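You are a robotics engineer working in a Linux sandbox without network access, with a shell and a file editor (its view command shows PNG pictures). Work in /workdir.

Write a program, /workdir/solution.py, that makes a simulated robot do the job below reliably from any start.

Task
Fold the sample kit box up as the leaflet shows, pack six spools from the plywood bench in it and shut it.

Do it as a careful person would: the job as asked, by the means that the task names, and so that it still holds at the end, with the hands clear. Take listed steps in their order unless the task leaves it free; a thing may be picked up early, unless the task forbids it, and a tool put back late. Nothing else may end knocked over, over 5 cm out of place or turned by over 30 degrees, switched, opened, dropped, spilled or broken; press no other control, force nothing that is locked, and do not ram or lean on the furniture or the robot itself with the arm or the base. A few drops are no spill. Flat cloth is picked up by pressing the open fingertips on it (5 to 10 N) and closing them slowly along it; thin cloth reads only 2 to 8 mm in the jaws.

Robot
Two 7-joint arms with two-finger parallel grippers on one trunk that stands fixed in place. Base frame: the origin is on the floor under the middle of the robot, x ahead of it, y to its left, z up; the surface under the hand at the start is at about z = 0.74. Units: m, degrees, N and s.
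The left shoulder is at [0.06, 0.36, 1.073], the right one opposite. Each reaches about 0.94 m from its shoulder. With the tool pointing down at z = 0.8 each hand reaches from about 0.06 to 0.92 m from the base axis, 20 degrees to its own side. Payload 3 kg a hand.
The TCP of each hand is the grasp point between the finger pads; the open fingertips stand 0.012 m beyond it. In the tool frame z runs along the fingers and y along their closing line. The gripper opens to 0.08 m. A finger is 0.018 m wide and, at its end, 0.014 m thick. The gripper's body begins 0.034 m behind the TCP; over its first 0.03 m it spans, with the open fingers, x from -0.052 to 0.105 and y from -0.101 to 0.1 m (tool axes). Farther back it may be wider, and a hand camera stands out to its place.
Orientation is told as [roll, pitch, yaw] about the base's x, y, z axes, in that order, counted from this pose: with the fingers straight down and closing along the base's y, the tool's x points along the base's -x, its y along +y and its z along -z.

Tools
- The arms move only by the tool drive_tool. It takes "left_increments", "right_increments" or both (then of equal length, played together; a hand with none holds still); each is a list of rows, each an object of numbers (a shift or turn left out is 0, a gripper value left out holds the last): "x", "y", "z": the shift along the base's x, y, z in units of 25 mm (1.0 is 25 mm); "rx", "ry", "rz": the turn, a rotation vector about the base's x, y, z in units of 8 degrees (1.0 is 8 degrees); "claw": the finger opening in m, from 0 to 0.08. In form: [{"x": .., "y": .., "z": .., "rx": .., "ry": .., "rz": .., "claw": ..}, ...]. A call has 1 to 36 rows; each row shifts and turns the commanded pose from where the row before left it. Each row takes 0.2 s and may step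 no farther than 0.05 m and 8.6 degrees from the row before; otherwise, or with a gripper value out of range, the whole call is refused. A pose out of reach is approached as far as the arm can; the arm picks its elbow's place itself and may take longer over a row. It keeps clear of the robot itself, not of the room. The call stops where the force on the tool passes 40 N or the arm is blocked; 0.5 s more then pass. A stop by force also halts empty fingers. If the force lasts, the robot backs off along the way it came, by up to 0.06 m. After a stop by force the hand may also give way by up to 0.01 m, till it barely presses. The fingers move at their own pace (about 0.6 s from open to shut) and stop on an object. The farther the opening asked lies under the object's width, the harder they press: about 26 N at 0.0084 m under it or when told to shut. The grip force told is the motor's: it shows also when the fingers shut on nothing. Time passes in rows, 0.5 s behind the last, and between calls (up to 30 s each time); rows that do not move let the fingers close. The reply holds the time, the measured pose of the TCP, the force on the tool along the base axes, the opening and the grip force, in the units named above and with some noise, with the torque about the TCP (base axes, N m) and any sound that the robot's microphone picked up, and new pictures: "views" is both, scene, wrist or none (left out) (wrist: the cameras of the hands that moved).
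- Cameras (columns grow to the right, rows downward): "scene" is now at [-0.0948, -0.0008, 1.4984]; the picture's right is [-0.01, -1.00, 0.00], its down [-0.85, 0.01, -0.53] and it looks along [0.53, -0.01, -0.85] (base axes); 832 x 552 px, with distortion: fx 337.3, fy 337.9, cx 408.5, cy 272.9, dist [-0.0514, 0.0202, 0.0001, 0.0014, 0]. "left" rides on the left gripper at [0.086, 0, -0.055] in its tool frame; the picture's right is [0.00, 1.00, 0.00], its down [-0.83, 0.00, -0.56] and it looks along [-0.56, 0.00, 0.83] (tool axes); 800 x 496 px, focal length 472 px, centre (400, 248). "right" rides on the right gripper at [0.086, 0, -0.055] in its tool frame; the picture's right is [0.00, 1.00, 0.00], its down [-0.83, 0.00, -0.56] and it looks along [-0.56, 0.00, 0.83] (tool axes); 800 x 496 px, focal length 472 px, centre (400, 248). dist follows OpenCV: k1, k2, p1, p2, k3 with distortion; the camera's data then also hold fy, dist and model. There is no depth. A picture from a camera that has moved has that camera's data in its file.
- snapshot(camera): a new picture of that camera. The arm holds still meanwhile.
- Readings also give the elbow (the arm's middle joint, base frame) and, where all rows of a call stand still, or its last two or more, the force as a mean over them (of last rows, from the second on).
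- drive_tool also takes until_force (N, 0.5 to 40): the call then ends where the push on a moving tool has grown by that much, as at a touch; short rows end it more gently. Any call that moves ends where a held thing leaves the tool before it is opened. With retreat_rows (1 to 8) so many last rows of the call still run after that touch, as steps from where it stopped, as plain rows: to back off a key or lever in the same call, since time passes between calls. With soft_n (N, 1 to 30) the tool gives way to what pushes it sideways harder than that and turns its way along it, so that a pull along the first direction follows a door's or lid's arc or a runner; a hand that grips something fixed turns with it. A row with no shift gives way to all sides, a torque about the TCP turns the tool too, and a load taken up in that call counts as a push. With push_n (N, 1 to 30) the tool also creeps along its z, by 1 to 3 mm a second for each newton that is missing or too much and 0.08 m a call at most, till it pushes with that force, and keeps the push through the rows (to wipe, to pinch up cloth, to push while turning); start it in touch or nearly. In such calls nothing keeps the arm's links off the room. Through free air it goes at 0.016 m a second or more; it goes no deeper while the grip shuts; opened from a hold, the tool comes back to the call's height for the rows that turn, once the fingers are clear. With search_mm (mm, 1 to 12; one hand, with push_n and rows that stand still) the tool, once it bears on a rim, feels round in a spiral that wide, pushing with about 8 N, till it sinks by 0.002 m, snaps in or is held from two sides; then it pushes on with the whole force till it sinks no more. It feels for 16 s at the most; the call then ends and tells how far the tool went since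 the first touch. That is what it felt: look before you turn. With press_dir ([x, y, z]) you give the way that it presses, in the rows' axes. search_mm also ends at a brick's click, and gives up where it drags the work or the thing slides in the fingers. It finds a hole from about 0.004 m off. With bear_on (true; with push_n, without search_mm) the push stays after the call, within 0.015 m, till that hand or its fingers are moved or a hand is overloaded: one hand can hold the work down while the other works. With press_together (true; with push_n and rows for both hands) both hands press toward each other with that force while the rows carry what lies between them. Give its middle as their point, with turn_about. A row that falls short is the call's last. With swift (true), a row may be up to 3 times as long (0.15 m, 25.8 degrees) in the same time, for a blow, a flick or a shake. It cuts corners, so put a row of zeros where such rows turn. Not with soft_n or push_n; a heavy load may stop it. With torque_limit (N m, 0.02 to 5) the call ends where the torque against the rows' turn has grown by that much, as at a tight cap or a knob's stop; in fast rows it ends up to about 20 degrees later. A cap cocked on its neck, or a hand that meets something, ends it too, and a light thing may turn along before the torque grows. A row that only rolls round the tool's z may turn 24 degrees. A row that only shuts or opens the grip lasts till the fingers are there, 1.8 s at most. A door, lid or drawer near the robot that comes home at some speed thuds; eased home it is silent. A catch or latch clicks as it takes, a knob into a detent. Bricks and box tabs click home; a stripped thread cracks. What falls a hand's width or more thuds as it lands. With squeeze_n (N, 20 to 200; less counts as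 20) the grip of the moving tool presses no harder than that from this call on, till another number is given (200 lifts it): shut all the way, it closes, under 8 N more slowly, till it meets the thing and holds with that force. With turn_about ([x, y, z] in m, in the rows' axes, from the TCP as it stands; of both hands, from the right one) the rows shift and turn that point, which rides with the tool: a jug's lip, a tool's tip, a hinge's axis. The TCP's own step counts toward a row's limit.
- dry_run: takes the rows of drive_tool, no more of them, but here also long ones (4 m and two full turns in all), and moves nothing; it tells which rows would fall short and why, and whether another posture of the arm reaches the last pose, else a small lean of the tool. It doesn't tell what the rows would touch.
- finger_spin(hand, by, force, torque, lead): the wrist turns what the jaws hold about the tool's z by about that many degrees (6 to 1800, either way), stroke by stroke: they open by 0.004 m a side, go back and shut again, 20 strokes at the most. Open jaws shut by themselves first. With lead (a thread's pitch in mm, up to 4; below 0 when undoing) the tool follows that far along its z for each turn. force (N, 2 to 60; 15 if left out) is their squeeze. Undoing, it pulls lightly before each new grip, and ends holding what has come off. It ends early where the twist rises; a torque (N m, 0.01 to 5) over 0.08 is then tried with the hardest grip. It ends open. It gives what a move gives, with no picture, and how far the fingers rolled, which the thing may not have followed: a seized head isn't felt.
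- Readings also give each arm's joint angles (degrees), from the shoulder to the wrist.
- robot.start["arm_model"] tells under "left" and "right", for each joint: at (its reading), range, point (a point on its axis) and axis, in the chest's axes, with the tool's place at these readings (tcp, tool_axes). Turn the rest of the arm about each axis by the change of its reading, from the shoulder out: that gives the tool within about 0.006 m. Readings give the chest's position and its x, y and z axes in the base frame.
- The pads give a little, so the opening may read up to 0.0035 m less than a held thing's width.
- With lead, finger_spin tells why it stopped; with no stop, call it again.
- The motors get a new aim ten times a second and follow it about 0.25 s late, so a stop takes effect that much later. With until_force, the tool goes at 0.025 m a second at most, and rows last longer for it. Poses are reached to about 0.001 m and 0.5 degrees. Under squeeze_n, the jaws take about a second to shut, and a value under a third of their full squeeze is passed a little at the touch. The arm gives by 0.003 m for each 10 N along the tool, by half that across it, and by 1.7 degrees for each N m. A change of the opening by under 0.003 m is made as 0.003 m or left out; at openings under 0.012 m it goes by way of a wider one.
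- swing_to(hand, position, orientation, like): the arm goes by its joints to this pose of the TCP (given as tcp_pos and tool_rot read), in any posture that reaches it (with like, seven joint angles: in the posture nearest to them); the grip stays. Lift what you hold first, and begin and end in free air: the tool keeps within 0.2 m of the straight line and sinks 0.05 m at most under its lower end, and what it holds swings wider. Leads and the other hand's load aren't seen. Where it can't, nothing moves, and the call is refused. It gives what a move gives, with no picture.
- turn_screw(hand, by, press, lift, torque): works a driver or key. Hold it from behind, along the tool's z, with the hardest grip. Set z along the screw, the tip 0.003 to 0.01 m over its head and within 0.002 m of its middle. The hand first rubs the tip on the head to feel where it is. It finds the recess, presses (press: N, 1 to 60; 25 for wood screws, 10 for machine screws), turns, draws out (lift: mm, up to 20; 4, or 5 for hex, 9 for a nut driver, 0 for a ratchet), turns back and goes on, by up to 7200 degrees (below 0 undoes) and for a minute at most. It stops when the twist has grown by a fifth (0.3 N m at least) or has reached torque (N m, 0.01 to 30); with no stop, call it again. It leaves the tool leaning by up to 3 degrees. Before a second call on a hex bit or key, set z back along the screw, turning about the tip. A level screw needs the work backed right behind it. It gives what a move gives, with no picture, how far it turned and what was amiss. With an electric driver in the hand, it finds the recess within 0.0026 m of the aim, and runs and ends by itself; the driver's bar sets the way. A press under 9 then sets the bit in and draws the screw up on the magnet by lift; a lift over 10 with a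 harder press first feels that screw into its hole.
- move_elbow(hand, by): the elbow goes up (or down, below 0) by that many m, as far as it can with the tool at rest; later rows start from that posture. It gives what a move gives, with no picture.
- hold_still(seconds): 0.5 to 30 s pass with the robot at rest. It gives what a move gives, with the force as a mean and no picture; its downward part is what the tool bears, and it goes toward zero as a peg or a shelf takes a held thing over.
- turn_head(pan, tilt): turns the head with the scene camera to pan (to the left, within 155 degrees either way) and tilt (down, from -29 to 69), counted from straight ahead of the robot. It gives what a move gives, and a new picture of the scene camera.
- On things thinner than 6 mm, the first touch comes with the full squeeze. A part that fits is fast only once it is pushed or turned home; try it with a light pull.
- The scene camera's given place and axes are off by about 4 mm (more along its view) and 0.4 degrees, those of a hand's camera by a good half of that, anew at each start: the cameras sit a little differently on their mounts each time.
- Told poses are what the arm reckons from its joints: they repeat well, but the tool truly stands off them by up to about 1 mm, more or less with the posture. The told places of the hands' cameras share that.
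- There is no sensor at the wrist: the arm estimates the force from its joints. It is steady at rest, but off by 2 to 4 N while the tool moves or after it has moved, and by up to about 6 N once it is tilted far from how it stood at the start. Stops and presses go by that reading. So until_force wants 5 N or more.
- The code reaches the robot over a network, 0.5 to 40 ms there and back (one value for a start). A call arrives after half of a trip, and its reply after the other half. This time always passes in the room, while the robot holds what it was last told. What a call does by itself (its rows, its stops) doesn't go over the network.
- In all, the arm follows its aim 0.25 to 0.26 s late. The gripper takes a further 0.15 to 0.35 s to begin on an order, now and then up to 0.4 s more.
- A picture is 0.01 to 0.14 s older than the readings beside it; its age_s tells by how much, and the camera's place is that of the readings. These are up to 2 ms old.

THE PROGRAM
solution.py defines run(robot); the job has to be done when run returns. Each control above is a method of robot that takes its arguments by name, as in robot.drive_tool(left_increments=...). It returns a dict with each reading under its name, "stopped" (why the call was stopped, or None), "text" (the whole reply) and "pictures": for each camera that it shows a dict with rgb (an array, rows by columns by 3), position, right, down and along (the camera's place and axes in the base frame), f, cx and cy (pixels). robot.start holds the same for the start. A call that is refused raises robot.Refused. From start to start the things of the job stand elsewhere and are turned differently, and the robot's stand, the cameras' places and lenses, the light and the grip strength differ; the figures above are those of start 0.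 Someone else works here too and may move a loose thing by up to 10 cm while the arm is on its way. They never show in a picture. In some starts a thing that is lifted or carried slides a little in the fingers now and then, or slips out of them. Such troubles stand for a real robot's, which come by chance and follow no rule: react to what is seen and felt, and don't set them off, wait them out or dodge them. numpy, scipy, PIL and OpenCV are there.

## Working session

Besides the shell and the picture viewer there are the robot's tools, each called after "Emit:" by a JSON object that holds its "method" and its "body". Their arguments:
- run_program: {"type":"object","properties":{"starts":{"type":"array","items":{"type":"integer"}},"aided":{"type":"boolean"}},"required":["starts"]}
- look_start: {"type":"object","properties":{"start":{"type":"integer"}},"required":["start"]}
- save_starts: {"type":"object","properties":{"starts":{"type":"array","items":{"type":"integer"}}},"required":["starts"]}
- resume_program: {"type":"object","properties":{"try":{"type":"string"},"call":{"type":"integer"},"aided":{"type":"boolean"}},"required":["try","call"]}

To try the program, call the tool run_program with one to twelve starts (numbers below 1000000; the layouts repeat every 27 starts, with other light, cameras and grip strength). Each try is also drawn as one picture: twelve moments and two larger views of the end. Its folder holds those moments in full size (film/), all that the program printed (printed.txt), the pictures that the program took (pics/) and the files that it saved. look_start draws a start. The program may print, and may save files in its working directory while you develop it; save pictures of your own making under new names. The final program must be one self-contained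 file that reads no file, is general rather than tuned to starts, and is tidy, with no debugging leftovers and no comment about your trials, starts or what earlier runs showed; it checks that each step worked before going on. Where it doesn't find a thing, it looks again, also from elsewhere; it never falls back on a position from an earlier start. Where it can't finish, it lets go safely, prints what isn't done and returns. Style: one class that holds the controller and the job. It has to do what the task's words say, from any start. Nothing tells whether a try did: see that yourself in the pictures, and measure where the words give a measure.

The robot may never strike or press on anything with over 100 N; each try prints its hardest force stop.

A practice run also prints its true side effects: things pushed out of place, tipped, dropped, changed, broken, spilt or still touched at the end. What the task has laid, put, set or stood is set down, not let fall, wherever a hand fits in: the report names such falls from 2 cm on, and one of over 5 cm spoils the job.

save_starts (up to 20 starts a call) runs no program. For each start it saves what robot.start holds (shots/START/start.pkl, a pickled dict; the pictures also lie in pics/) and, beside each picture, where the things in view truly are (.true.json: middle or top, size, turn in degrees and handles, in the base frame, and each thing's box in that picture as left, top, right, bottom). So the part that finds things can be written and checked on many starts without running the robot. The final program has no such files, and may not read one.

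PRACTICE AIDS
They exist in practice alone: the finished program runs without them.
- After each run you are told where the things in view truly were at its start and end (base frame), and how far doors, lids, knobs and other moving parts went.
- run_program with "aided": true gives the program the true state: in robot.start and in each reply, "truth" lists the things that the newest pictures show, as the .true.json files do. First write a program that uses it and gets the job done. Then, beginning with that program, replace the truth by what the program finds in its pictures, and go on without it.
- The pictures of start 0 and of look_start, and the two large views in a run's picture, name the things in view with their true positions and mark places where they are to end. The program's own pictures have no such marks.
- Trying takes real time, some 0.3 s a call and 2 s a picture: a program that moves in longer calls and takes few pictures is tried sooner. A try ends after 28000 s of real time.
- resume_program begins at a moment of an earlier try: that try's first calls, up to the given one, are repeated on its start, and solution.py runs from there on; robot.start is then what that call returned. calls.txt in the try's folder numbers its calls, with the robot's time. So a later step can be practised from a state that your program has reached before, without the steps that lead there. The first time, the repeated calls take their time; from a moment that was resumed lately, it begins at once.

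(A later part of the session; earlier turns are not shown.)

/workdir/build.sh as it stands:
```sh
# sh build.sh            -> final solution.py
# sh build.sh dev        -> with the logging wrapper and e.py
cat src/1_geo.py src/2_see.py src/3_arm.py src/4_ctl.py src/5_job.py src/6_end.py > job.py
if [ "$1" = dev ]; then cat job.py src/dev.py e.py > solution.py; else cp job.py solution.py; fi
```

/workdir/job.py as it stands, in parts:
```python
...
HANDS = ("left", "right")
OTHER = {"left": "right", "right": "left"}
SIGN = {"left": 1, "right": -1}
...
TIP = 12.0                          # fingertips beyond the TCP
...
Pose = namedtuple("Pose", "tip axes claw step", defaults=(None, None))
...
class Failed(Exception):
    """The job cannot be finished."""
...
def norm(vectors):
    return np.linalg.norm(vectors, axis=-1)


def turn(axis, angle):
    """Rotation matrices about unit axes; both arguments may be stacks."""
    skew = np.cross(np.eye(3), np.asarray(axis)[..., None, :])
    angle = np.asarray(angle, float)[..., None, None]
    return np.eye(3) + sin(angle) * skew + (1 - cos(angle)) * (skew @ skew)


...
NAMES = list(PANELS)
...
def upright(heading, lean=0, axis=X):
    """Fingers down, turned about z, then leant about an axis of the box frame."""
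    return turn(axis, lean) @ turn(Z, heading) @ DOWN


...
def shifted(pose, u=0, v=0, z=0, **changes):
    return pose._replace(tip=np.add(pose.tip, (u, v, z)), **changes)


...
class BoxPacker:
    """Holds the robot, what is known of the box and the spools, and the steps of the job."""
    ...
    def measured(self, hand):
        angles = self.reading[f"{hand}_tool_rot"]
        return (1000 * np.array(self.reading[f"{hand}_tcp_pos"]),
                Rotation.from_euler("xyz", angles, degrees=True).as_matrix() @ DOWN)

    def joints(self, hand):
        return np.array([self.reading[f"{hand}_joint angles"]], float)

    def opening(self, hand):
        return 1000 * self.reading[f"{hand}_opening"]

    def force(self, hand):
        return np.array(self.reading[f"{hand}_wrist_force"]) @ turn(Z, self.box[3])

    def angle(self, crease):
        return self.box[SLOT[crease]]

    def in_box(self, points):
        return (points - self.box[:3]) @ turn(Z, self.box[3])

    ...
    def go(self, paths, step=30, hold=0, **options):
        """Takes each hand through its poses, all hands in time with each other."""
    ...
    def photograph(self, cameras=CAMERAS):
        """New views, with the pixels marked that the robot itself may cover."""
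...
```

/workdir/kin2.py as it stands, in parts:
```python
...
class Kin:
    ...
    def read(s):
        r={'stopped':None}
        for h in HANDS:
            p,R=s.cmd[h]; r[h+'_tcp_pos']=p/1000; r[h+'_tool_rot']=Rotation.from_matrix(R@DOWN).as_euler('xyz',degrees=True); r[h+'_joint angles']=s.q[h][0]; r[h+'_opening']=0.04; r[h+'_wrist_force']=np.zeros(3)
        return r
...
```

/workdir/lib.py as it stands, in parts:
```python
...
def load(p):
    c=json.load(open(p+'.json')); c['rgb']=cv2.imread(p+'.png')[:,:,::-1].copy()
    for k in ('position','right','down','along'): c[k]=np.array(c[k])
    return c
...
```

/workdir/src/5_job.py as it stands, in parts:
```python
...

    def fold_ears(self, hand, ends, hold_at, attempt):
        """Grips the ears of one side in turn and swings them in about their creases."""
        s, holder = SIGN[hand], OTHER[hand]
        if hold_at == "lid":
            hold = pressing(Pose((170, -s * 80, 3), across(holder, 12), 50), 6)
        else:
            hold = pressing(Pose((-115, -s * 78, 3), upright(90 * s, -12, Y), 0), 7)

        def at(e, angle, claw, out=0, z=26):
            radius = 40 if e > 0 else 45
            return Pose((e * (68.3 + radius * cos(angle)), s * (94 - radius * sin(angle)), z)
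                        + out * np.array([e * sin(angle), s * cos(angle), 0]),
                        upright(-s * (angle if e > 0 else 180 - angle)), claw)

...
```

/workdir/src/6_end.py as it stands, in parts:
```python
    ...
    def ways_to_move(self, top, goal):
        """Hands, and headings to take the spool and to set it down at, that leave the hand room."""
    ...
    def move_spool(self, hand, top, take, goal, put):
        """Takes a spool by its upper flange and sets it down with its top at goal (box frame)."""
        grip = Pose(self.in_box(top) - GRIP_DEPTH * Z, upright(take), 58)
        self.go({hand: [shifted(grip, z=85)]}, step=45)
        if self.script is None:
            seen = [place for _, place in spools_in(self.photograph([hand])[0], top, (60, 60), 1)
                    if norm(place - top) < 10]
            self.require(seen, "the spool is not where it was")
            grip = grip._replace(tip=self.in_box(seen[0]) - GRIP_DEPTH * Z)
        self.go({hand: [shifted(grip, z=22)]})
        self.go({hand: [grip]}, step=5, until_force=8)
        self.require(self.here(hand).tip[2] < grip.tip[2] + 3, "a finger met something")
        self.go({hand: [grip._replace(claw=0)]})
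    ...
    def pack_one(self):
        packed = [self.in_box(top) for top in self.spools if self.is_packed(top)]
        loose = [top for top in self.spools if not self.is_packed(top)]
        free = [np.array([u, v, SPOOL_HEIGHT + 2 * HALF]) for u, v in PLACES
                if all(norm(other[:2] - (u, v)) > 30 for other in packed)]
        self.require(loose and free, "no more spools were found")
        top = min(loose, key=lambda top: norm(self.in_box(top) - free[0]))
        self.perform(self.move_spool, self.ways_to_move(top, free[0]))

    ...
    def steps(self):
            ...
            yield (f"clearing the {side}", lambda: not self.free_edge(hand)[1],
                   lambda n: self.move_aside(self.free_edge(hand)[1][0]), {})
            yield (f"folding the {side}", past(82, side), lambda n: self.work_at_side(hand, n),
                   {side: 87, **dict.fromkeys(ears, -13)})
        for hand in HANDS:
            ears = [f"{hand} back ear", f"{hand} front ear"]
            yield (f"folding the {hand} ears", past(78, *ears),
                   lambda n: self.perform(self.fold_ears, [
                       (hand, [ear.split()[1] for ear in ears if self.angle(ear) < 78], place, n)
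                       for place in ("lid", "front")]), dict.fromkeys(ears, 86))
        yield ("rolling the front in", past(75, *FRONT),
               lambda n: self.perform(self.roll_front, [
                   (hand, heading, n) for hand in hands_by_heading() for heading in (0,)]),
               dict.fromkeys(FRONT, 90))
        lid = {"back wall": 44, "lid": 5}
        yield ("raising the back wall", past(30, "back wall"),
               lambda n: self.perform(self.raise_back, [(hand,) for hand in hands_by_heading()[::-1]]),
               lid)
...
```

```bash
cd /workdir && sed -n 80,140p dev.py
```

```text
        if 'left_joint angles' not in s.last: s.go(**{h:[(t,R)]},turn=8.5); s.rec[-1]+=(psi,); return
        q=solve(Arm(h),p,Rr,psi)
        s.last=s.r.swing_to(hand=h,position=p.tolist(),orientation=Rot.from_matrix(Rr@R0).as_euler('xyz',degrees=True).tolist(),like=q.tolist())
        s.cmd[h]=(p,Rr); s.rep([h]); print('   like',q.round(),'got',s.last[h+'_joint angles'])
    def label(s,n): s.rec.append(('label',n)); print('==',n)
    def clear(s):
        if 'left_joint angles' not in s.last: return ''
        D=between(*[caps(Arm(h),np.array(s.last[h+'_joint angles'])) for h in ('left','right')]); D[10:,10:]=1
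        return '%d %s/%s'%amin(D)
    def rep(s,hs=('left','right')):
        L=s.last
        extra=[l for l in L['text'].split('\n') if not l.startswith(('t:','left_','right_','chest','head','left joints','right joints','stops so far','stopped in'))]
        print('t%.1f'%L['t'],*['%s tip%s F%s o%.1f'%(h[0],s.tip(h),np.round(s.B.T@L[h+'_wrist_force'],1),L[h+'_opening']*1000) for h in hs],*['(%s F%s)'%(h[0],np.round(s.B.T@L[h+'_wrist_force'])) for h in ('left','right') if h not in hs and np.linalg.norm(L[h+'_wrist_force'])>8],*extra,s.clear())
        if L.get('pictures'): s.truth()
    def sync(s):
        T={x['name']:x for x in s.last.get('truth') or []}
        b=T.get('sample kit box')
        if not b: print('no box seen'); return
        a=b['yaw']+90
        if 'pivot' in T.get('sample kit box left side',{}) and 'sample kit box right side' in T:
            P=[(n,np.array(T['sample kit box '+n]['pivot'][:2]),np.array(q)/1000) for n,q in (('left side',(0,94)),('right side',(0,-94)),('front wall',(-71.5,0)),('back wall',(71.5,0))) if 'sample kit box '+n in T]
            p=np.array([x[1] for x in P]); q=np.array([x[2] for x in P]); p=p-p.mean(0); q=q-q.mean(0)
            a=(a+np.degrees(np.arctan2((q[:,0]*p[:,1]-q[:,1]*p[:,0]).sum(),(p*q).sum())))/2
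        s.o=np.array([*b['centre'][:2],0.74]); s.B=rot(Z,a)
    def truth(s):
        T=s.last.get('truth') or []
        if isinstance(T,dict): T=T.get('things',T)
        out=[]
        for x in T:
            if 'now' in x and abs(x['now'])<0.5: continue
            if 'now' in x: out.append('%s=%.1f'%(AB(x['name'][15:]),x['now']))
            elif x['name']=='sample kit box': out.append('BOX %s %s t%s'%(x['centre'],x['yaw'],x['tilt']))
        print('   ',', '.join(sorted(out)))
    def snap(s,c):
        s.last={**s.last,**s.r.snapshot(camera=c)}; s.truth()
    def wait(s,t):
        while t>0: s.last=s.r.hold_still(seconds=min(t,30)); t-=30
def hand(yaw,lean=0,axis=X): return rot(axis,lean)@rpy(0,0,yaw)
```

```bash
cd /workdir && head -5 runs/043_start0/calls.txt | cut -c1-200; tail -3 runs/043_start0/calls.txt | cut -c1-200; ls runs/043_start0 runs/043_start0/pics | head -30; python3 - <<'E'
import json
T=json.load(open('/workdir/shots/0/pics/000_scene.true.json'))['things']
for x in T: print({k:v for k,v in x.items() if k not in('box',)})
E
```

```text
1 2.6 s drive_tool
2 6.1 s drive_tool
3 8.0 s drive_tool
4 9.1 s drive_tool
5 9.8 s drive_tool
153 388.2 s drive_tool
154 393.7 s hold_still
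155 393.7 s snapshot
runs/043_start0:
calls.txt
film
film.png
pics
printed.txt
solution.py

runs/043_start0/pics:
184_scene.json
184_scene.png
185_left.json
185_left.png
185_right.json
185_right.png
185_scene.json
185_scene.png
186_left.json
186_left.png
186_scene.json
186_scene.png
187_left.json
187_left.png
187_scene.json
187_scene.png
189_scene.json
189_scene.png
191_left.json
191_left.png
191_scene.json
{'name': 'sample kit box', 'centre': [0.395, -0.022, 0.741], 'size': [0.188, 0.143, 0.003], 'yaw': -84.0, 'tilt': 0, 'foot_top_z': [0.74, 0.743]}
{'name': 'spool', 'centre': [0.489, 0.175, 0.752], 'size': [0.044, 0.044, 0.024], 'yaw': -54.0, 'tilt': 0, 'foot_top_z': [0.74, 0.764]}
{'name': 'sample kit box inside', 'top': [0.397, -0.022, 0.743], 'size': [0.161, 0.106], 'yaw': -84.0}
{'name': 'spool', 'centre': [0.514, -0.206, 0.752], 'size': [0.044, 0.044, 0.024], 'yaw': 40.0, 'tilt': 0, 'foot_top_z': [0.74, 0.764]}
{'name': 'spool', 'centre': [0.347, -0.218, 0.752], 'size': [0.044, 0.044, 0.024], 'yaw': -11.0, 'tilt': 0, 'foot_top_z': [0.74, 0.764]}
{'name': 'spool', 'centre': [0.319, 0.225, 0.752], 'size': [0.044, 0.044, 0.024], 'yaw': -96.0, 'tilt': 0, 'foot_top_z': [0.74, 0.764]}
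{'name': 'spool', 'centre': [0.241, 0.185, 0.752], 'size': [0.044, 0.044, 0.024], 'yaw': -72.0, 'tilt': 0, 'foot_top_z': [0.74, 0.764]}
{'name': 'spool', 'centre': [0.353, -0.297, 0.752], 'size': [0.044, 0.044, 0.024], 'yaw': 38.0, 'tilt': 0, 'foot_top_z': [0.74, 0.764]}
{'name': 'sample kit box left lid wing', 'centre': [0.568, 0.102, 0.741], 'handles': [[0.576, 0.113, 0.741]], 'moves': 'turns', 'axis': [0.99, 0.1, 0.0], 'pivot': [0.567, 0.085, 0.741], 'now': 0.0, 'shut_open': [90.0, 0.0]}
{'name': 'sample kit box left back ear', 'centre': [0.476, 0.102, 0.741], 'handles': [[0.494, 0.095, 0.741]], 'moves': 'turns', 'axis': [0.1, -0.99, 0.0], 'pivot': [0.451, 0.1, 0.741], 'now': 0.0, 'shut_open': [90.0, 0.0]}
{'name': 'sample kit box right lid wing', 'centre': [0.589, -0.109, 0.741], 'handles': [[0.6, -0.118, 0.741]], 'moves': 'turns', 'axis': [-0.99, -0.1, 0.0], 'pivot': [0.585, -0.093, 0.741], 'now': 0.0, 'shut_open': [90.0, 0.0]}
{'name': 'sample kit box right back ear', 'centre': [0.499, -0.128, 0.741], 'handles': [[0.517, -0.122, 0.741]], 'moves': 'turns', 'axis': [0.1, -0.99, 0.0], 'pivot': [0.475, -0.131, 0.741], 'now': 0.0, 'shut_open': [90.0, 0.0]}
{'name': 'sample kit box left side', 'centre': [0.383, 0.093, 0.741], 'moves': 'turns', 'axis': [0.99, 0.1, 0.0], 'pivot': [0.386, 0.071, 0.741], 'now': 0.0, 'shut_open': [90.0, 0.0]}
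{'name': 'sample kit box lid', 'centre': [0.576, -0.004, 0.741], 'moves': 'turns', 'axis': [0.1, -0.99, 0.0], 'pivot': [0.509, -0.011, 0.741], 'now': 0.0, 'shut_open': [90.0, 0.0]}
{'name': 'sample kit box back wall', 'centre': [0.488, -0.013, 0.741], 'moves': 'turns', 'axis': [0.1, -0.99, 0.0], 'pivot': [0.466, -0.015, 0.741], 'now': -0.0, 'shut_open': [90.0, 0.0]}
{'name': 'sample kit box right side', 'centre': [0.407, -0.137, 0.741], 'moves': 'turns', 'axis': [-0.99, -0.1, 0.0], 'pivot': [0.405, -0.116, 0.741], 'now': 0.0, 'shut_open': [90.0, 0.0]}
```

```bash
cd /workdir && python3 - <<'E'
import re
def sub(f,a,b):
    s=open(f).read(); assert s.count(a)==1,(f,a,s.count(a)); open(f,'w').write(s.replace(a,b))
f='src/5_job.py'
sub(f,"def fold_ears(self, hand, ends, hold_at, attempt):","def fold_ears(self, hand, ends, hold_at, lean, attempt):")
sub(f,"""                        upright(-s * (angle if e > 0 else 180 - angle)), claw)""",
"""                        turn(Z, -s * (angle if e > 0 else 180 - angle)) @ upright(0, -lean * (e < 0), Y),
                        claw)""")
f='src/6_end.py'
sub(f,"""[ear.split()[1] for ear in ears if self.angle(ear) < 78], place, n)
                       for place in ("lid", "front")]), dict.fromkeys(ears, 86))""",
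"""[ear.split()[1] for ear in ears if self.angle(ear) < 78], place, lean, n)
                       for place in ("lid", "front") for lean in (0, 10)]), dict.fromkeys(ears, 86))""")
sub(f,"""        self.go({hand: [shifted(grip, z=85)]}, step=45)
        if self.script is None:""","""        s = SIGN[hand]
        aside = Pose(self.in_box(self.parks[OTHER[hand]] - 70 * s * Y - TIP * Z), upright(45 * s))
        self.go({hand: [shifted(grip, z=85)], OTHER[hand]: [aside]}, step=45)
        if self.script is None:""")
sub(f,"""        top = min(loose, key=lambda top: norm(self.in_box(top) - free[0]))
        self.perform(self.move_spool, self.ways_to_move(top, free[0]))""",
"""        top, goal = min(((top, goal) for top in loose for goal in free),
                        key=lambda pair: norm(self.in_box(pair[0]) - pair[1]) - abs(pair[1][1]))
        self.perform(self.move_spool, self.ways_to_move(top, goal))""")
E
cat > src/dev.py <<'E'


# ================================================================ DEV ONLY
import pickle as _pk, os as _os, time as _time
np.set_printoptions(suppress=True, linewidth=220, precision=1)
cv2.setNumThreads(1)
def _ab(n): return {'lid':'LID','flap':'FLAP','wall top':'TOP','inner wall':'IN','front wall':'FW','back wall':'BW','floor':'hd'}.get(n,''.join(w[0] for w in n.split()))
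class _Log:
    def __init__(s, r, n0=0):
        s._r=r; s.start=dict(r.start); s.Refused=r.Refused; s.n=n0; s.job=None; s.truth={}; s.spools=[]; s.t=r.start.get('t',0); s.L=[]
    def __getattr__(s, name):
        def f(**k):
            s.n+=1
            try: d=getattr(s._r,name)(**k)
            except s.Refused as e:
                s.n-=1; print('   REFUSED',name,str(e)[:200]); raise
            s.t=d.get('t',s.t); j=s.job
            s.L.append((s.n,name,k,{a:b for a,b in d.items() if a!='pictures'}))
            if name=='snapshot':
                T=d.get('truth') or []
                if isinstance(T,dict): T=T.get('things',[])
                if k['camera']=='scene': s.truth={}; s.spools=[x for x in T if x['name']=='spool']
                s.truth.update({x['name']:x for x in T})
                return d
            out='%3d t%.0f %s'%(s.n,s.t,{'drive_tool':'','hold_still':'wait'}.get(name,name)); old=j.reading; j.reading=d
            for h in HANDS:
                F=j.force(h)
                if h+'_increments' in k or k.get('hand')==h:
                    p,R=j.measured(h); out+=' %s%s F%s o%.1f'%(h[0].upper(),j.in_box(p+TIP*R[:,2]),np.round(F).astype(int),j.opening(h))
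                elif norm(F)>7: out+=' (%s F%s)'%(h[0],np.round(F).astype(int))
            if name=='swing_to': out+=' miss%.0f'%abs(j.joints(k['hand'])-k['like']).max()
            extra=[l for l in d['text'].split('\n') if l and not l.startswith(('t:','left_','right_','chest','head','left joints','right joints','stops so far','stopped in'))]
            j.reading=old
            print(out,*extra,'STOP '+str(d['stopped']) if d['stopped'] else '')
            return d
        return f
class Dev(BoxPacker):
    KEEP=('aims','mounts','box','spools','parks','leaflet')
    until=None
    def __init__(s, robot, run=None, call=0):
        r=_Log(robot,call); r.job=s
        if run:
            st=_pk.load(open('/workdir/runs/%s/state_%d.pkl'%(run,call),'rb')); r.start={**st['start'],**r.start}
        BoxPacker.__init__(s,r); s.resumed=bool(run)
        if run: s.__dict__.update({k:v for k,v in st.items() if k!='start'})
    def save(s):
        _pk.dump({**{k:getattr(s,k) for k in s.KEEP},'start':{k:v for k,v in s.robot.start.items() if k!='pictures'}},open('state_%d.pkl'%s.robot.n,'wb'))
        _pk.dump(s.robot.L,open('log.pkl','wb'))
    def find_blank(s):
        if not s.resumed: BoxPacker.find_blank(s)
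        else: s.views=s.photograph()
    def see_to(s,name,done,*a,**k):
        if not done():
            if s.until and s.until in name: s.save(); raise Failed('dev stop before '+name)
            print('== %s (call %d, t%.0f)'%(name,s.robot.n,s.robot.t)); s.save()
        BoxPacker.see_to(s,name,done,*a,**k)
    def plan(s,paths):
        m,p=BoxPacker.plan(s,paths); s.merits.append(int(m)); return m,p
    def perform(s,step,variants):
        s.merits=[]; real=step
        def logged(*a):
            if s.script is None: print('  %s%s merits%s'%(real.__name__,[x if not isinstance(x,np.ndarray) else x.round().tolist() for x in a],s.merits))
            return real(*a)
        BoxPacker.perform(s,logged,variants)
    def fit_box(s,views,guesses,creases=(),calibrate=False):
        global refine
        keep=refine; got=[]
        def spy(*a): got.append(keep(*a)); return got[-1]
        refine=spy
        try: ok=BoxPacker.fit_box(s,views,guesses,creases,calibrate)
        finally: refine=keep
        T=s.robot.truth; b=T.get('sample kit box'); e,m=got[0][2:]
        out='  fit@%d %s %d/%d %s'%(s.robot.n,'ok' if ok else 'BAD',m.sum(),e.sum(),got[0][0][:4])
        if b: out+=' err%s t%s'%(got[0][0][[0,1,3]]-(b['centre'][0]*1000,b['centre'][1]*1000,b['yaw']+90),b['tilt'])
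        for i,n in enumerate(NAMES[1:],1):
            x=T.get('sample kit box '+n.replace('wing','lid wing').replace('flap','lid flap')); v=got[0][0][3+i] if n in creases else s.box[3+i]
            if n in creases or (x and abs(x['now']-v)>4): out+=' %s%s=%.0f(%s)'%('' if n in creases else '!',_ab(n),v,'%.0f'%x['now'] if x else '?')+('[%d/%d]'%(m[i],e[i]) if n in creases else '')
        print(out); return ok
    def find_spools(s):
        BoxPacker.find_spools(s); T=s.robot.spools
        if T:
            P=np.array([x['centre'][:2] for x in T])*1000; err=[norm(P-x[:2]).min() for x in s.spools]
            if len(s.spools)!=6 or max(err)>3 or any(x['tilt']>3 for x in T): print('  spools %d err%s true %d tilts %s'%(len(s.spools),np.array(err),len(T),[x['tilt'] for x in T]))
        elif len(s.spools)!=6: print('  spools %d'%len(s.spools))
    def run(s):
        try: BoxPacker.run(s)
        finally: s.save(); print('end call %d t%.0f cpu%.0f'%(s.robot.n,s.robot.t,_time.process_time()))
E
cat > e.py <<'E'
def run(robot):
    Dev(robot).run()
E
sh build.sh && export OMP_NUM_THREADS=1 && (python3 kin2.py 0 1 2 3 4 5 6 > tmp/ka.txt 2>&1 & python3 kin2.py 7 8 9 10 11 12 13 > tmp/kb.txt 2>&1; wait); cat tmp/ka.txt tmp/kb.txt | grep -A5 -E "== (fold_ears|move_spool)" | sed -E 's/^(.{60}).*( [0-9.]+s \|.*)$/\1...\2/' | cut -c1-230
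```

```text
== fold_ears 14 [17. 17. 20. 22. 22. 25. 25. 25. 25. 25. 25. 25. 25. 25.]
== roll_front 7 [ 2.  8. 18. 18. 18. 18. 18.]
     2 #0 r0,0,:2 l0,0,:-3 1.2s | l reach 30 @85% d104 | r q4 21 @14% d28 | arms 2 @77% 7/10
     8 #2 r0,0,:8 l0,0,:-8 1.0s | l q2 26 @44% d96 | r q4 20 @15% d56 | arms 8 @66% 6/6
== raise_back 7 [11. 25. 25. 25. 25. 25. 25.]
    11 #5 l:-1 r:11 0.6s | l reach 30 @45% d173 | r leaf 11 @71% d157 | arms 98 @67% 9/5
--
== move_spool 42 [-25.  -5.   2.  11.  12.  13.  15.  16.  17.  17.  19.  21.  21.  23.]
   -25 #4 r45,45,:-47 r30,45,:-48 r-45,-45,:-47 r-30,-45,:-4... 6.4s | l reach 30 @49% d0 | r side -23 @36% d39 | arms -25 @32% 9/10
    -5 #5 l-45,-45,:-5 l-60,-45,:-5 l-135,-135,:-5 l-120,-13... 4.6s | l own -5 @37% d0 | r reach 30 @2% d0 | arms 125 @71% 6/10
     2 #6 l-90,-135,:2 l-90,45,:2 r-90,45,:-81 r-90,-135,:-8... 2.0s | l own 2 @42% d119 | r reach 30 @13% d28 | arms 132 @64% 5/6
    11 #6 l-45,-45,:11 l-60,-45,:12 1.2s | l q4 11 @36% d0 | r reach 30 @2% d66 | arms 131 @57% 6/10
    12 #4 l-45,-45,:12 0.7s | l q4 12 @21% d0 | r reach 30 @97% d0 | arms 172 @68% 6/10
--
== fold_ears 14 [ 3. 23. 25. 25. 25. 25. 25. 25. 25. 25. 25. 25. 25. 25.]
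     3 #11 rlid,0,0,:-16 rlid,10,0,:3 rfron,0,0,:-45 rfron,1... 3.2s | l reach 30 @2% d10 | r q4 3 @54% d76 | arms 40 @30% 9/10
== roll_front 7 [ 7.  7. 10. 13. 18. 18. 18.]
     7 #9 r0,0,:7 l0,0,:6 1.1s | l reach 30 @98% d63 | r q4 7 @42% d57 | arms 16 @65% 6/6
     7 #11 r0,0,:-25 l0,0,:7 1.2s | l reach 27 @14% d10 | r reach 30 @98% d102 | arms 7 @77% 10/7
    10 #7 r0,0,:10 l0,0,:10 1.2s | l reach 30 @16% d115 | r reach 30 @42% d7 | arms 10 @77% 7/10
--
== move_spool 42 [-39.  -6.  -3.   7.  13.  20.  20.  21.  22.  23.  25.  25.  25.  25.]
   -39 #10 r-45,-45,:-39 r-30,-45,:-40 r135,135,:-38 r120,13... 4.0s | l reach 30 @97% d0 | r q4 14 @16% d103 | arms 93 @70% 10/6
    -6 #11 r45,45,:-6 r30,45,:-7 r-45,-45,:-7 r-30,-45,:-9 r... 5.3s | l reach 30 @18% d35 | r own -6 @18% d33 | arms 33 @0% 6/5
    -3 #10 r-45,-45,:-11 r-30,-45,:-3 l-45,-45,:-88 l-60,-45... 2.0s | l reach 30 @2% d0 | r q3 -3 @22% d56 | arms 185 @60% 10/6
     7 #9 r-45,-45,:4 r-30,-45,:3 r135,135,:7 r120,135,:7 l-... 3.1s | l reach 30 @15% d0 | r own 7 @15% d131 | arms 24 @0% 6/5
    13 #12 r-45,-45,:13 0.5s | l reach 30 @12% d24 | r q4 13 @36% d55 | arms 54 @0% 6/5
```

```bash
cd /workdir && sh build.sh dev && python3 -c "import solution"
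```

```text
(no output)
```

Emit:
{"method": "run_program", "body": {"starts": [0,1,3], "aided": true}}

```text
start 0: the program ran to its end; ended at 220 s after 148 calls; force stops 4, the hardest at 44 N; side effects: none; picture: runs/044_start0/film.png
truly, at the start (base frame, m): sample kit box middle [0.395, -0.022, 0.741], turned -84.0 degrees; spool middle [0.489, 0.175, 0.752], turned -54.0 degrees; sample kit box inside top [0.397, -0.022, 0.743], turned -84.0 degrees; spool middle [0.514, -0.206, 0.752], turned 40.0 degrees; spool middle [0.347, -0.218, 0.752], turned -11.0 degrees; spool middle [0.319, 0.225, 0.752], turned -96.0 degrees; spool middle [0.241, 0.185, 0.752], turned -72.0 degrees; spool middle [0.353, -0.297, 0.752], turned 38.0 degrees; sample kit box left lid wing middle [0.568, 0.102, 0.741], turned to 0.0 degrees (shut 90.0, open 0.0); sample kit box left back ear middle [0.476, 0.102, 0.741], turned to 0.0 degrees (shut 90.0, open 0.0); sample kit box right lid wing middle [0.589, -0.109, 0.741], turned to 0.0 degrees (shut 90.0, open 0.0); sample kit box right back ear middle [0.499, -0.128, 0.741], turned to 0.0 degrees (shut 90.0, open 0.0); sample kit box left side middle [0.383, 0.093, 0.741], turned to 0.0 degrees (shut 90.0, open 0.0); sample kit box lid middle [0.576, -0.004, 0.741], turned to 0.0 degrees (shut 90.0, open 0.0); sample kit box back wall middle [0.488, -0.013, 0.741], turned to -0.0 degrees (shut 90.0, open 0.0); sample kit box right side middle [0.407, -0.137, 0.741], turned to 0.0 degrees (shut 90.0, open 0.0)
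truly, at the end (base frame, m): sample kit box middle [0.395, -0.031, 0.742], turned -84.0 degrees; spool middle [0.489, 0.175, 0.752], turned -54.0 degrees; sample kit box inside top [0.396, -0.031, 0.743], turned -84.0 degrees; spool middle [0.514, -0.206, 0.752], turned 40.0 degrees; spool middle [0.347, -0.218, 0.752], turned -11.0 degrees; spool middle [0.319, 0.225, 0.752], turned -96.0 degrees; spool middle [0.241, 0.185, 0.752], turned -72.0 degrees; spool middle [0.353, -0.297, 0.752], turned 38.0 degrees; sample kit box right back ear middle [0.497, -0.121, 0.763], turned to -12.7 degrees (shut 90.0, open 0.0); sample kit box right side middle [0.405, -0.126, 0.763], turned to 86.7 degrees (shut 90.0, open 0.0); sample kit box left back ear middle [0.456, 0.047, 0.765], turned to 85.9 degrees (shut 90.0, open 0.0); sample kit box left side middle [0.384, 0.064, 0.763], turned to 85.7 degrees (shut 90.0, open 0.0); sample kit box left lid wing middle [0.566, 0.094, 0.742], turned to 0.0 degrees (shut 90.0, open 0.0); sample kit box right front ear middle [0.312, -0.142, 0.763], turned to -12.7 degrees (shut 90.0, open 0.0); sample kit box right lid wing middle [0.589, -0.116, 0.742], turned to 0.9 degrees (shut 90.0, open 0.0); sample kit box left front ear middle [0.289, 0.059, 0.762], turned to -13.3 degrees (shut 90.0, open 0.0)
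truly, parts that move: sample kit box left lid wing turns from 90 (shut) to 0 (open) degrees: 0 at the start, 0 to 0 on the way, 0 at the end; sample kit box left back ear turns from 90 (shut) to 0 (open) degrees: 0 at the start, -29.4 to 148.9 on the way, 85.9 at the end; sample kit box right lid wing turns from 90 (shut) to 0 (open) degrees: 0 at the start, 0 to 0.9 on the way, 0.9 at the end; sample kit box right back ear turns from 90 (shut) to 0 (open) degrees: 0 at the start, -27.9 to 0.1 on the way, -12.7 at the end; sample kit box left side turns from 90 (shut) to 0 (open) degrees: 0 at the start, 0 to 146.9 on the way, 85.7 at the end; sample kit box lid turns from 90 (shut) to 0 (open) degrees: 0 at the start, -0.1 to 0.6 on the way, 0.1 at the end; sample kit box back wall turns from 90 (shut) to 0 (open) degrees: -0 at the start, -0.7 to 0.1 on the way, -0.1 at the end; sample kit box right side turns from 90 (shut) to 0 (open) degrees: 0 at the start, 0 to 146.3 on the way, 86.7 at the end
e on the tool passed its limit at 40 N (the readings are from after the stop); the commanded pose is now the measured one
folding the left ears: stopped in row 6 (right hand): the force on the tool passed its limit at 40 N (the readings are from after the stop); the commanded pose is now the measured one
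118 t182  L[-102.6   65.6  125.4] F[0 1 0] o57.9 
119 t184  R[170.3 -92.9  53.7] F[0 0 0] o64.0 
120 t186  L[102.4 239.8 237.8] F[0 1 0] o57.9 R[  44.8 -254.3  237.6] F[ 1 -1  0] o64.0 
  fit@123 ok 1048/1177 [396.3 -31.6 739.6   6.6] err[-0.7  0.4 -0.4] t0 lfe=37(-13)[7/58] lbe=87(86)[46/53]
  spools 6 err[1.6 0.8 0.5 3.  1.6 1.6] true 6 tilts [0, 0, 0, 0, 0, 0]
  fold_ears['left', ['front'], 'lid', 0, 2] merits[25]
124 t190  L[-104.4   67.6   74.9] F[0 1 0] o44.2 R[170.3 -79.4  63.7] F[-1  0  0] o49.9 
  fit@127 ok 377/439 [396.  -31.6 739.6   6.7] err[-1.   0.4 -0.3] t0 !lfe=37(-13)
128 t193  R[170.3 -79.6   5.1] F[-8 -2 22] o50.2 
129 t196  L[-104.9   66.5   26.2] F[1 1 0] o0.0 (r F[-7 -1 22]) 
folding the left ears: the left front ear is not in the grip
130 t199  L[-104.5   67.    75.6] F[ 1  2 -1] o14.1 (r F[-7 -2 22]) 
131 t202  R[170.1 -89.9  44.7] F[-1  0  0] o64.0 
132 t203  L[102.1 239.6 237.7] F[0 2 0] o14.1 R[  44.7 -255.6  228.5] F[0 1 1] o64.0 
  fit@135 ok 1058/1144 [394.5 -31.6 739.6   6.5] err[-0.5  0.4  0.5] t0 lfe=59(-13)[2/16] lbe=87(86)[46/52]
136 t206 swing_to L[102.8 239.8 237.8] F[1 0 0] o14.1 miss2 
  fold_ears['left', ['front'], 'lid', 0, 3] merits[25]
137 t208  L[-91.2  55.8  75.1] F[0 1 0] o44.2 R[170.4 -81.1  55.4] F[-1  0  1] o50.2 
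  fit@140 ok 341/408 [394.2 -31.6 739.6   6.5] err[-0.8  0.4  0.5] t0 !lfe=59(-13)
141 t211  R[172.4 -81.3   5.3] F[3 0 4] o50.2 STOP stopped in row 12 (right hand): the force on the tool passed its limit at 44 N (the readings are from after the stop); the commanded pose is now the measured one
folding the left ears: stopped in row 12 (right hand): the force on the tool passed its limit at 44 N (the readings are from after the stop); the commanded pose is now the measured one
142 t214  L[-91.   56.  125.2] F[ 1  1 -2] o57.9 
143 t217  R[171.6 -92.1  55.9] F[0 1 0] o64.0 
144 t218  L[103.6 240.  238. ] F[1 0 1] o57.9 R[  46.3 -254.8  238.6] F[ 0  0 -2] o64.0 
  fit@147 ok 1096/1214 [394.6 -31.3 739.6   6.4] err[-0.4 -0.3  0.4] t0 lfe=39(-13)[5/44] lbe=87(86)[45/52]
148 t220  R[  46.7 -253.6  238.6] F[ 1  1 -2] o64.0 
Not done: folding the left ears, and all that follows it.
end call 148 t220 cpu16

start 1: the program ran to its end; ended at 87 s after 78 calls; force stops 4, the hardest at 40 N; side effects: none; picture: runs/044_start1/film.png
truly, at the start (base frame, m): sample kit box middle [0.498, 0.046, 0.741], turned -83.0 degrees; spool middle [0.398, 0.243, 0.752], turned -67.0 degrees; sample kit box inside top [0.499, 0.047, 0.743], turned -83.0 degrees; spool middle [0.402, -0.183, 0.752], turned 2.0 degrees; spool middle [0.659, 0.255, 0.752], turned -61.0 degrees; spool middle [0.699, -0.166, 0.752], turned 63.0 degrees; spool middle [0.486, -0.29, 0.752], turned -14.0 degrees; spool middle [0.577, 0.323, 0.752], turned -65.0 degrees; sample kit box left back ear middle [0.576, 0.172, 0.741], turned to 0.0 degrees (shut 90.0, open 0.0); sample kit box left side middle [0.484, 0.161, 0.741], turned to 0.0 degrees (shut 90.0, open 0.0); sample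 kit box left lid wing middle [0.668, 0.173, 0.741], turned to 0.0 degrees (shut 90.0, open 0.0); sample kit box right side middle [0.511, -0.069, 0.741], turned to 0.0 degrees (shut 90.0, open 0.0); sample kit box back wall middle [0.59, 0.057, 0.741], turned to -0.0 degrees (shut 90.0, open 0.0); sample kit box left front ear middle [0.389, 0.15, 0.741], turned to -0.0 degrees (shut 90.0, open 0.0); sample kit box right front ear middle [0.416, -0.08, 0.741], turned to -0.0 degrees (shut 90.0, open 0.0); sample kit box lid middle [0.678, 0.068, 0.741], turned to -0.0 degrees (shut 90.0, open 0.0)
truly, at the end (base frame, m): sample kit box middle [0.504, 0.022, 0.742], turned -82.0 degrees; spool middle [0.398, 0.243, 0.752], turned -67.0 degrees; sample kit box inside top [0.505, 0.022, 0.743], turned -82.0 degrees; spool middle [0.402, -0.183, 0.752], turned 2.0 degrees; spool middle [0.659, 0.255, 0.752], turned -61.0 degrees; spool middle [0.699, -0.166, 0.752], turned 63.0 degrees; spool middle [0.486, -0.29, 0.752], turned -14.0 degrees; spool middle [0.577, 0.323, 0.752], turned -65.0 degrees; sample kit box left side middle [0.487, 0.137, 0.742], turned to -0.0 degrees (shut 90.0, open 0.0); sample kit box right side middle [0.52, -0.092, 0.742], turned to 0.4 degrees (shut 90.0, open 0.0); sample kit box left back ear middle [0.579, 0.15, 0.742], turned to 0.1 degrees (shut 90.0, open 0.0); sample kit box right front ear middle [0.426, -0.106, 0.742], turned to 0.0 degrees (shut 90.0, open 0.0); sample kit box right back ear middle [0.612, -0.079, 0.742], turned to 0.1 degrees (shut 90.0, open 0.0); sample kit box left front ear middle [0.393, 0.123, 0.742], turned to 0.0 degrees (shut 90.0, open 0.0); sample kit box left lid wing middle [0.671, 0.153, 0.742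], turned to -0.0 degrees (shut 90.0, open 0.0); sample kit box front wall middle [0.411, 0.009, 0.742], turned to 0.0 degrees (shut 90.0, open 0.0)
truly, parts that move: sample kit box left back ear turns from 90 (shut) to 0 (open) degrees: 0 at the start, 0 to 0.1 on the way, 0.1 at the end; sample kit box left side turns from 90 (shut) to 0 (open) degrees: 0 at the start, -0.1 to 1.1 on the way, -0 at the end; sample kit box left lid wing turns from 90 (shut) to 0 (open) degrees: 0 at the start, 0 to 0 on the way, -0 at the end; sample kit box right side turns from 90 (shut) to 0 (open) degrees: 0 at the start, 0 to 0.4 on the way, 0.4 at the end; sample kit box back wall turns from 90 (shut) to 0 (open) degrees: -0 at the start, -0 to 0.1 on the way, -0 at the end; sample kit box left front ear turns from 90 (shut) to 0 (open) degrees: -0 at the start, -0 to -0 on the way, 0 at the end; sample kit box right front ear turns from 90 (shut) to 0 (open) degrees: -0 at the start, -0 to -0 on the way, 0 at the end; sample kit box lid turns from 90 (shut) to 0 (open) degrees: -0 at the start, -0 to -0 on the way, -0 at the end
 384/424 [499.4  37.5 739.6   7.1] err[-0.6  0.5  0.1] t0
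 52 t55  L[  0.2 156.2   0.8] F[-1  1 11] o0.0 R[  0.4 -50.2   5.2] F[-8 -4 26] o50.2 
 53 t56  L[  0.1 156.    0.8] F[0 2 6] o0.0 (r F[-8 -4 26]) 
 54 t57  L[  0.4 152.5   0.9] F[-4  8 10] o4.9 STOP stopped in row 2 (left hand): the force on the tool passed its limit at 40 N (the readings are from after the stop); the commanded pose is now the measured one
folding the left side: stopped in row 2 (left hand): the force on the tool passed its limit at 40 N (the readings are from after the stop); the commanded pose is now the measured one
 55 t59  R[  1.2 -60.6  53.3] F[-2  0  0] o63.8 
 56 t62  L[  0.4 153.   50. ] F[-1  2  0] o14.1 
 57 t65  L[ 31.  250.  237.5] F[-3  1  4] o14.1 R[ -29.5 -244.1  236.7] F[-2  0  1] o63.8 
  fit@60 ok 897/968 [501.   31.8 739.6   7.4] err[-0.   0.8 -0.6] t0 ls=0(-0)[126/129] lfe=0(0)[51/56] lbe=-0(0)[72/74]
 61 t67  L[ 32.1 248.6 237.6] F[-1  3  2] o14.1 R[ -30.8 -244.9  237.2] F[-2  0  0] o63.8 
 62 t68 swing_to L[ 32.1 248.1 237.6] F[-1  2  2] o14.1 miss1 
  fold_side['left', 0, 3] merits[15]
 63 t70  L[ -0.1 157.5  74.3] F[-1  2  1] o0.0 R[  0.1 -50.1  63.3] F[ 0 -1  0] o50.2 
  fit@66 ok 381/419 [500.7  31.6 739.6   7.4] err[-0.3  0.6 -0.6] t0
 67 t75  L[ -0.5 156.1   0.8] F[-2  4 11] o0.0 R[  0.4 -49.7   5. ] F[-9 -5 28] o50.2 
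 68 t76  L[ -0.7 155.7   0.8] F[0 4 6] o0.0 (r F[-8 -5 28]) 
 69 t76  L[ -0.4 150.7   0.9] F[0 3 4] o0.0 (r F[-9 -5 28]) 
 70 t77  L[ -0.2 151.    1.5] F[-1  3  2] o9.9 STOP stopped in row 1 (left hand): the force on the tool passed its limit at 40 N (the readings are from after the stop); the commanded pose is now the measured one
folding the left side: stopped in row 1 (left hand): the force on the tool passed its limit at 40 N (the readings are from after the stop); the commanded pose is now the measured one
 71 t80  R[  0.6 -59.6  53.4] F[-2 -1 -1] o63.8 
 72 t83  L[ -0.3 148.9  50.1] F[1 0 1] o14.1 
 73 t84  L[ 33.1 247.  236.9] F[-1  2  2] o14.1 R[ -31.7 -244.5  237.1] F[-1  0  0] o63.8 
  fit@76 ok 885/969 [503.   22.9 739.6   7.9] err[-1.   0.9 -0.1] t0 ls=0(-0)[126/128] lfe=1(0)[50/64] lbe=-0(0)[71/74]
  spools 6 err[2.1 0.1 0.1 4.  2.3 3.1] true 6 tilts [0, 0, 0, 0, 0, 0]
 77 t86  L[ 34.6 246.3 237.1] F[-3  1  1] o14.1 R[ -34.1 -244.4  237.5] F[-1  0  0] o63.8 
 78 t87  L[ 33.8 247.3 238.3] F[-2  1  1] o14.1 R[ -33.3 -245.8  238.6] F[-2  1  0] o63.8 
Not done: folding the left side, and all that follows it.
end call 78 t87 cpu8

start 3: the program ran to its end; ended at 316 s after 184 calls; force stops 3, the hardest at 47 N; side effects: none; picture: runs/044_start3/film.png
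truly, at the start (base frame, m): sample kit box middle [0.493, 0.03, 0.741], turned -88.0 degrees; spool middle [0.438, 0.31, 0.752], turned -47.0 degrees; sample kit box inside top [0.495, 0.03, 0.743], turned -88.0 degrees; spool middle [0.433, -0.166, 0.752], turned 22.0 degrees; spool middle [0.597, -0.162, 0.752], turned 8.0 degrees; spool middle [0.33, 0.235, 0.752], turned -87.0 degrees; spool middle [0.337, -0.141, 0.752], turned -29.0 degrees; spool middle [0.519, 0.374, 0.752], turned -91.0 degrees; sample kit box right side middle [0.496, -0.086, 0.741], turned to 0.0 degrees (shut 90.0, open 0.0); sample kit box right back ear middle [0.589, -0.083, 0.741], turned to 0.0 degrees (shut 90.0, open 0.0); sample kit box right front ear middle [0.401, -0.088, 0.741], turned to -0.0 degrees (shut 90.0, open 0.0); sample kit box right lid wing middle [0.68, -0.071, 0.741], turned to 0.0 degrees (shut 90.0, open 0.0); sample kit box back wall middle [0.587, 0.032, 0.741], turned to -0.0 degrees (shut 90.0, open 0.0); sample kit box front wall middle [0.4, 0.027, 0.741], turned to -0.0 degrees (shut 90.0, open 0.0); sample kit box wall top middle [0.375, 0.026, 0.741], turned to -0.0 degrees (shut 90.0, open 0.0); sample kit box lid middle [0.674, 0.034, 0.741], turned to 0.0 degrees (shut 90.0, open 0.0)
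truly, at the end (base frame, m): sample kit box middle [0.504, 0.05, 0.741], turned -86.0 degrees; spool middle [0.438, 0.31, 0.752], turned -47.0 degrees; sample kit box inside top [0.505, 0.051, 0.743], turned -86.0 degrees; spool middle [0.433, -0.166, 0.752], turned 22.0 degrees; spool middle [0.597, -0.162, 0.752], turned 8.0 degrees; spool middle [0.33, 0.235, 0.752], turned -87.0 degrees; spool middle [0.337, -0.141, 0.752], turned -29.0 degrees; spool middle [0.519, 0.374, 0.752], turned -91.0 degrees; sample kit box right side middle [0.51, -0.045, 0.763], turned to 85.8 degrees (shut 90.0, open 0.0); sample kit box left side middle [0.498, 0.145, 0.763], turned to 87.3 degrees (shut 90.0, open 0.0); sample kit box right front ear middle [0.438, -0.022, 0.765], turned to 86.4 degrees (shut 90.0, open 0.0); sample kit box left back ear middle [0.573, 0.126, 0.764], turned to 77.0 degrees (shut 90.0, open 0.0); sample kit box right back ear middle [0.579, -0.016, 0.765], turned to 84.8 degrees (shut 90.0, open 0.0); sample kit box left front ear middle [0.43, 0.114, 0.764], turned to 86.6 degrees (shut 90.0, open 0.0); sample kit box inner wall middle [0.418, 0.045, 0.789], turned to 61.4 degrees (shut 90.0, open 0.0); sample kit box left lid wing middle [0.681, 0.168, 0.742], turned to 0.5 degrees (shut 90.0, open 0.0)
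truly, parts that move: sample kit box right side turns from 90 (shut) to 0 (open) degrees: 0 at the start, 0 to 146.2 on the way, 85.8 at the end; sample kit box right back ear turns from 90 (shut) to 0 (open) degrees: 0 at the start, -12.7 to 148.8 on the way, 84.8 at the end; sample kit box right front ear turns from 90 (shut) to 0 (open) degrees: -0 at the start, -27.9 to 149.5 on the way, 86.4 at the end; sample kit box right lid wing turns from 90 (shut) to 0 (open) degrees: 0 at the start, 0 to 0.5 on the way, 0.5 at the end; sample kit box back wall turns from 90 (shut) to 0 (open) degrees: -0 at the start, -1.3 to 0.4 on the way, 0 at the end; sample kit box front wall turns from 90 (shut) to 0 (open) degrees: -0 at the start, -0 to 91.4 on the way, 42.8 at the end; sample kit box wall top turns from 90 (shut) to 0 (open) degrees: -0 at the start, -0 to 84.2 on the way, 42.9 at the end; sample kit box lid turns from 90 (shut) to 0 (open) degrees: 0 at the start, -0.5 to 1 on the way, -0 at the end
248 [500.9  39.6 738.8   2.6] err[-0.1 -0.4 -0.4] t0 !TOP=35(43) !IN=68(62)
159 t269  L[51.2  8.   8. ] F[-11   5  28] o30.2 R[-181.   -50.2   21.8] F[ 0 -1 -2] o0.0 
160 t276  (l F[-9  3 27]) R[-62.1 -50.2  48.3] F[-2  0  0] o40.0 
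161 t278  R[-58.4 -50.3  46.3] F[-2 -3  4] o40.3 STOP stopped in row 9 (right hand): the force on the tool passed its limit at 45 N (the readings are from after the stop); the commanded pose is now the measured one
rolling the front in: stopped in row 9 (right hand): the force on the tool passed its limit at 45 N (the readings are from after the stop); the commanded pose is now the measured one
162 t281  R[-56.7 -60.   93.9] F[-2 -1 -3] o54.3 
163 t285  L[76.2  7.1 51.4] F[-3  0  0] o44.2 
164 t287  L[  4.6 249.1 237.8] F[-2  0 -1] o44.2 R[ -11.7 -247.1  237.4] F[ 0 -1 -2] o54.3 
  fit@167 ok 1012/1095 [502.6  46.2 738.8   3.3] err[-0.4  0.2  0.3] t0 FW=45(?)[67/85] TOP=29(43)[113/114] IN=73(62)[135/145] !lbe=87(82)
168 t288  L[  7.7 249.3 238.3] F[-4 -1  0] o44.2 R[ -14.5 -247.1  237.1] F[ 0 -2 -2] o54.3 
169 t290 swing_to R[ -14.1 -249.3  238. ] F[ 0 -2 -2] o54.3 miss1 
  roll_front['right', 0, 3] merits[17]
170 t292  L[49.3  7.6 66. ] F[-3 -1  1] o30.4 R[-181.7  -50.7   79.7] F[ 0 -1 -1] o0.0 
  fit@173 ok 248/275 [502.7  46.1 738.8   3.2] err[-0.3  0.1  0.2] t0 !TOP=29(43) !IN=73(62) !lbe=87(82)
174 t296  L[49.7  6.9  7.8] F[-10   3  31] o29.9 R[-181.   -49.7   21.6] F[ 0 -3 -4] o0.0 
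175 t304  (l F[-8  3 32]) R[-61.8 -49.6  48.2] F[-4 -3  0] o40.3 
176 t306  R[-54.6 -50.1  46.8] F[-3 -3  6] o40.3 STOP stopped in row 10 (right hand): the force on the tool passed its limit at 47 N (the readings are from after the stop); the commanded pose is now the measured one
rolling the front in: stopped in row 10 (right hand): the force on the tool passed its limit at 47 N (the readings are from after the stop); the commanded pose is now the measured one
177 t309  R[-53.8 -59.6  93.6] F[-2  0 -2] o54.3 
178 t312  L[74.2  6.5 51.4] F[-3 -1  0] o44.2 
179 t314  L[  7.3 250.  238.2] F[-3 -1 -1] o44.2 R[ -15.1 -246.2  236.7] F[-1 -1 -4] o54.3 
  fit@182 ok 1006/1101 [503.6  50.8 738.8   3.7] err[-0.4  0.8 -0.3] t0 FW=44(?)[69/83] TOP=31(43)[113/113] IN=71(61)[133/144] !lbe=87(77)
183 t316  L[  9.3 249.2 237.6] F[-2 -1  0] o44.2 R[ -17.2 -246.   236.9] F[-1 -2 -4] o54.3 
184 t316  L[ 10.1 249.4 239.1] F[-2  0  0] o44.2 R[ -17.4 -246.7  237.9] F[-1 -1 -5] o54.3 
Not done: rolling the front in, and all that follows it.
end call 184 t316 cpu16
```

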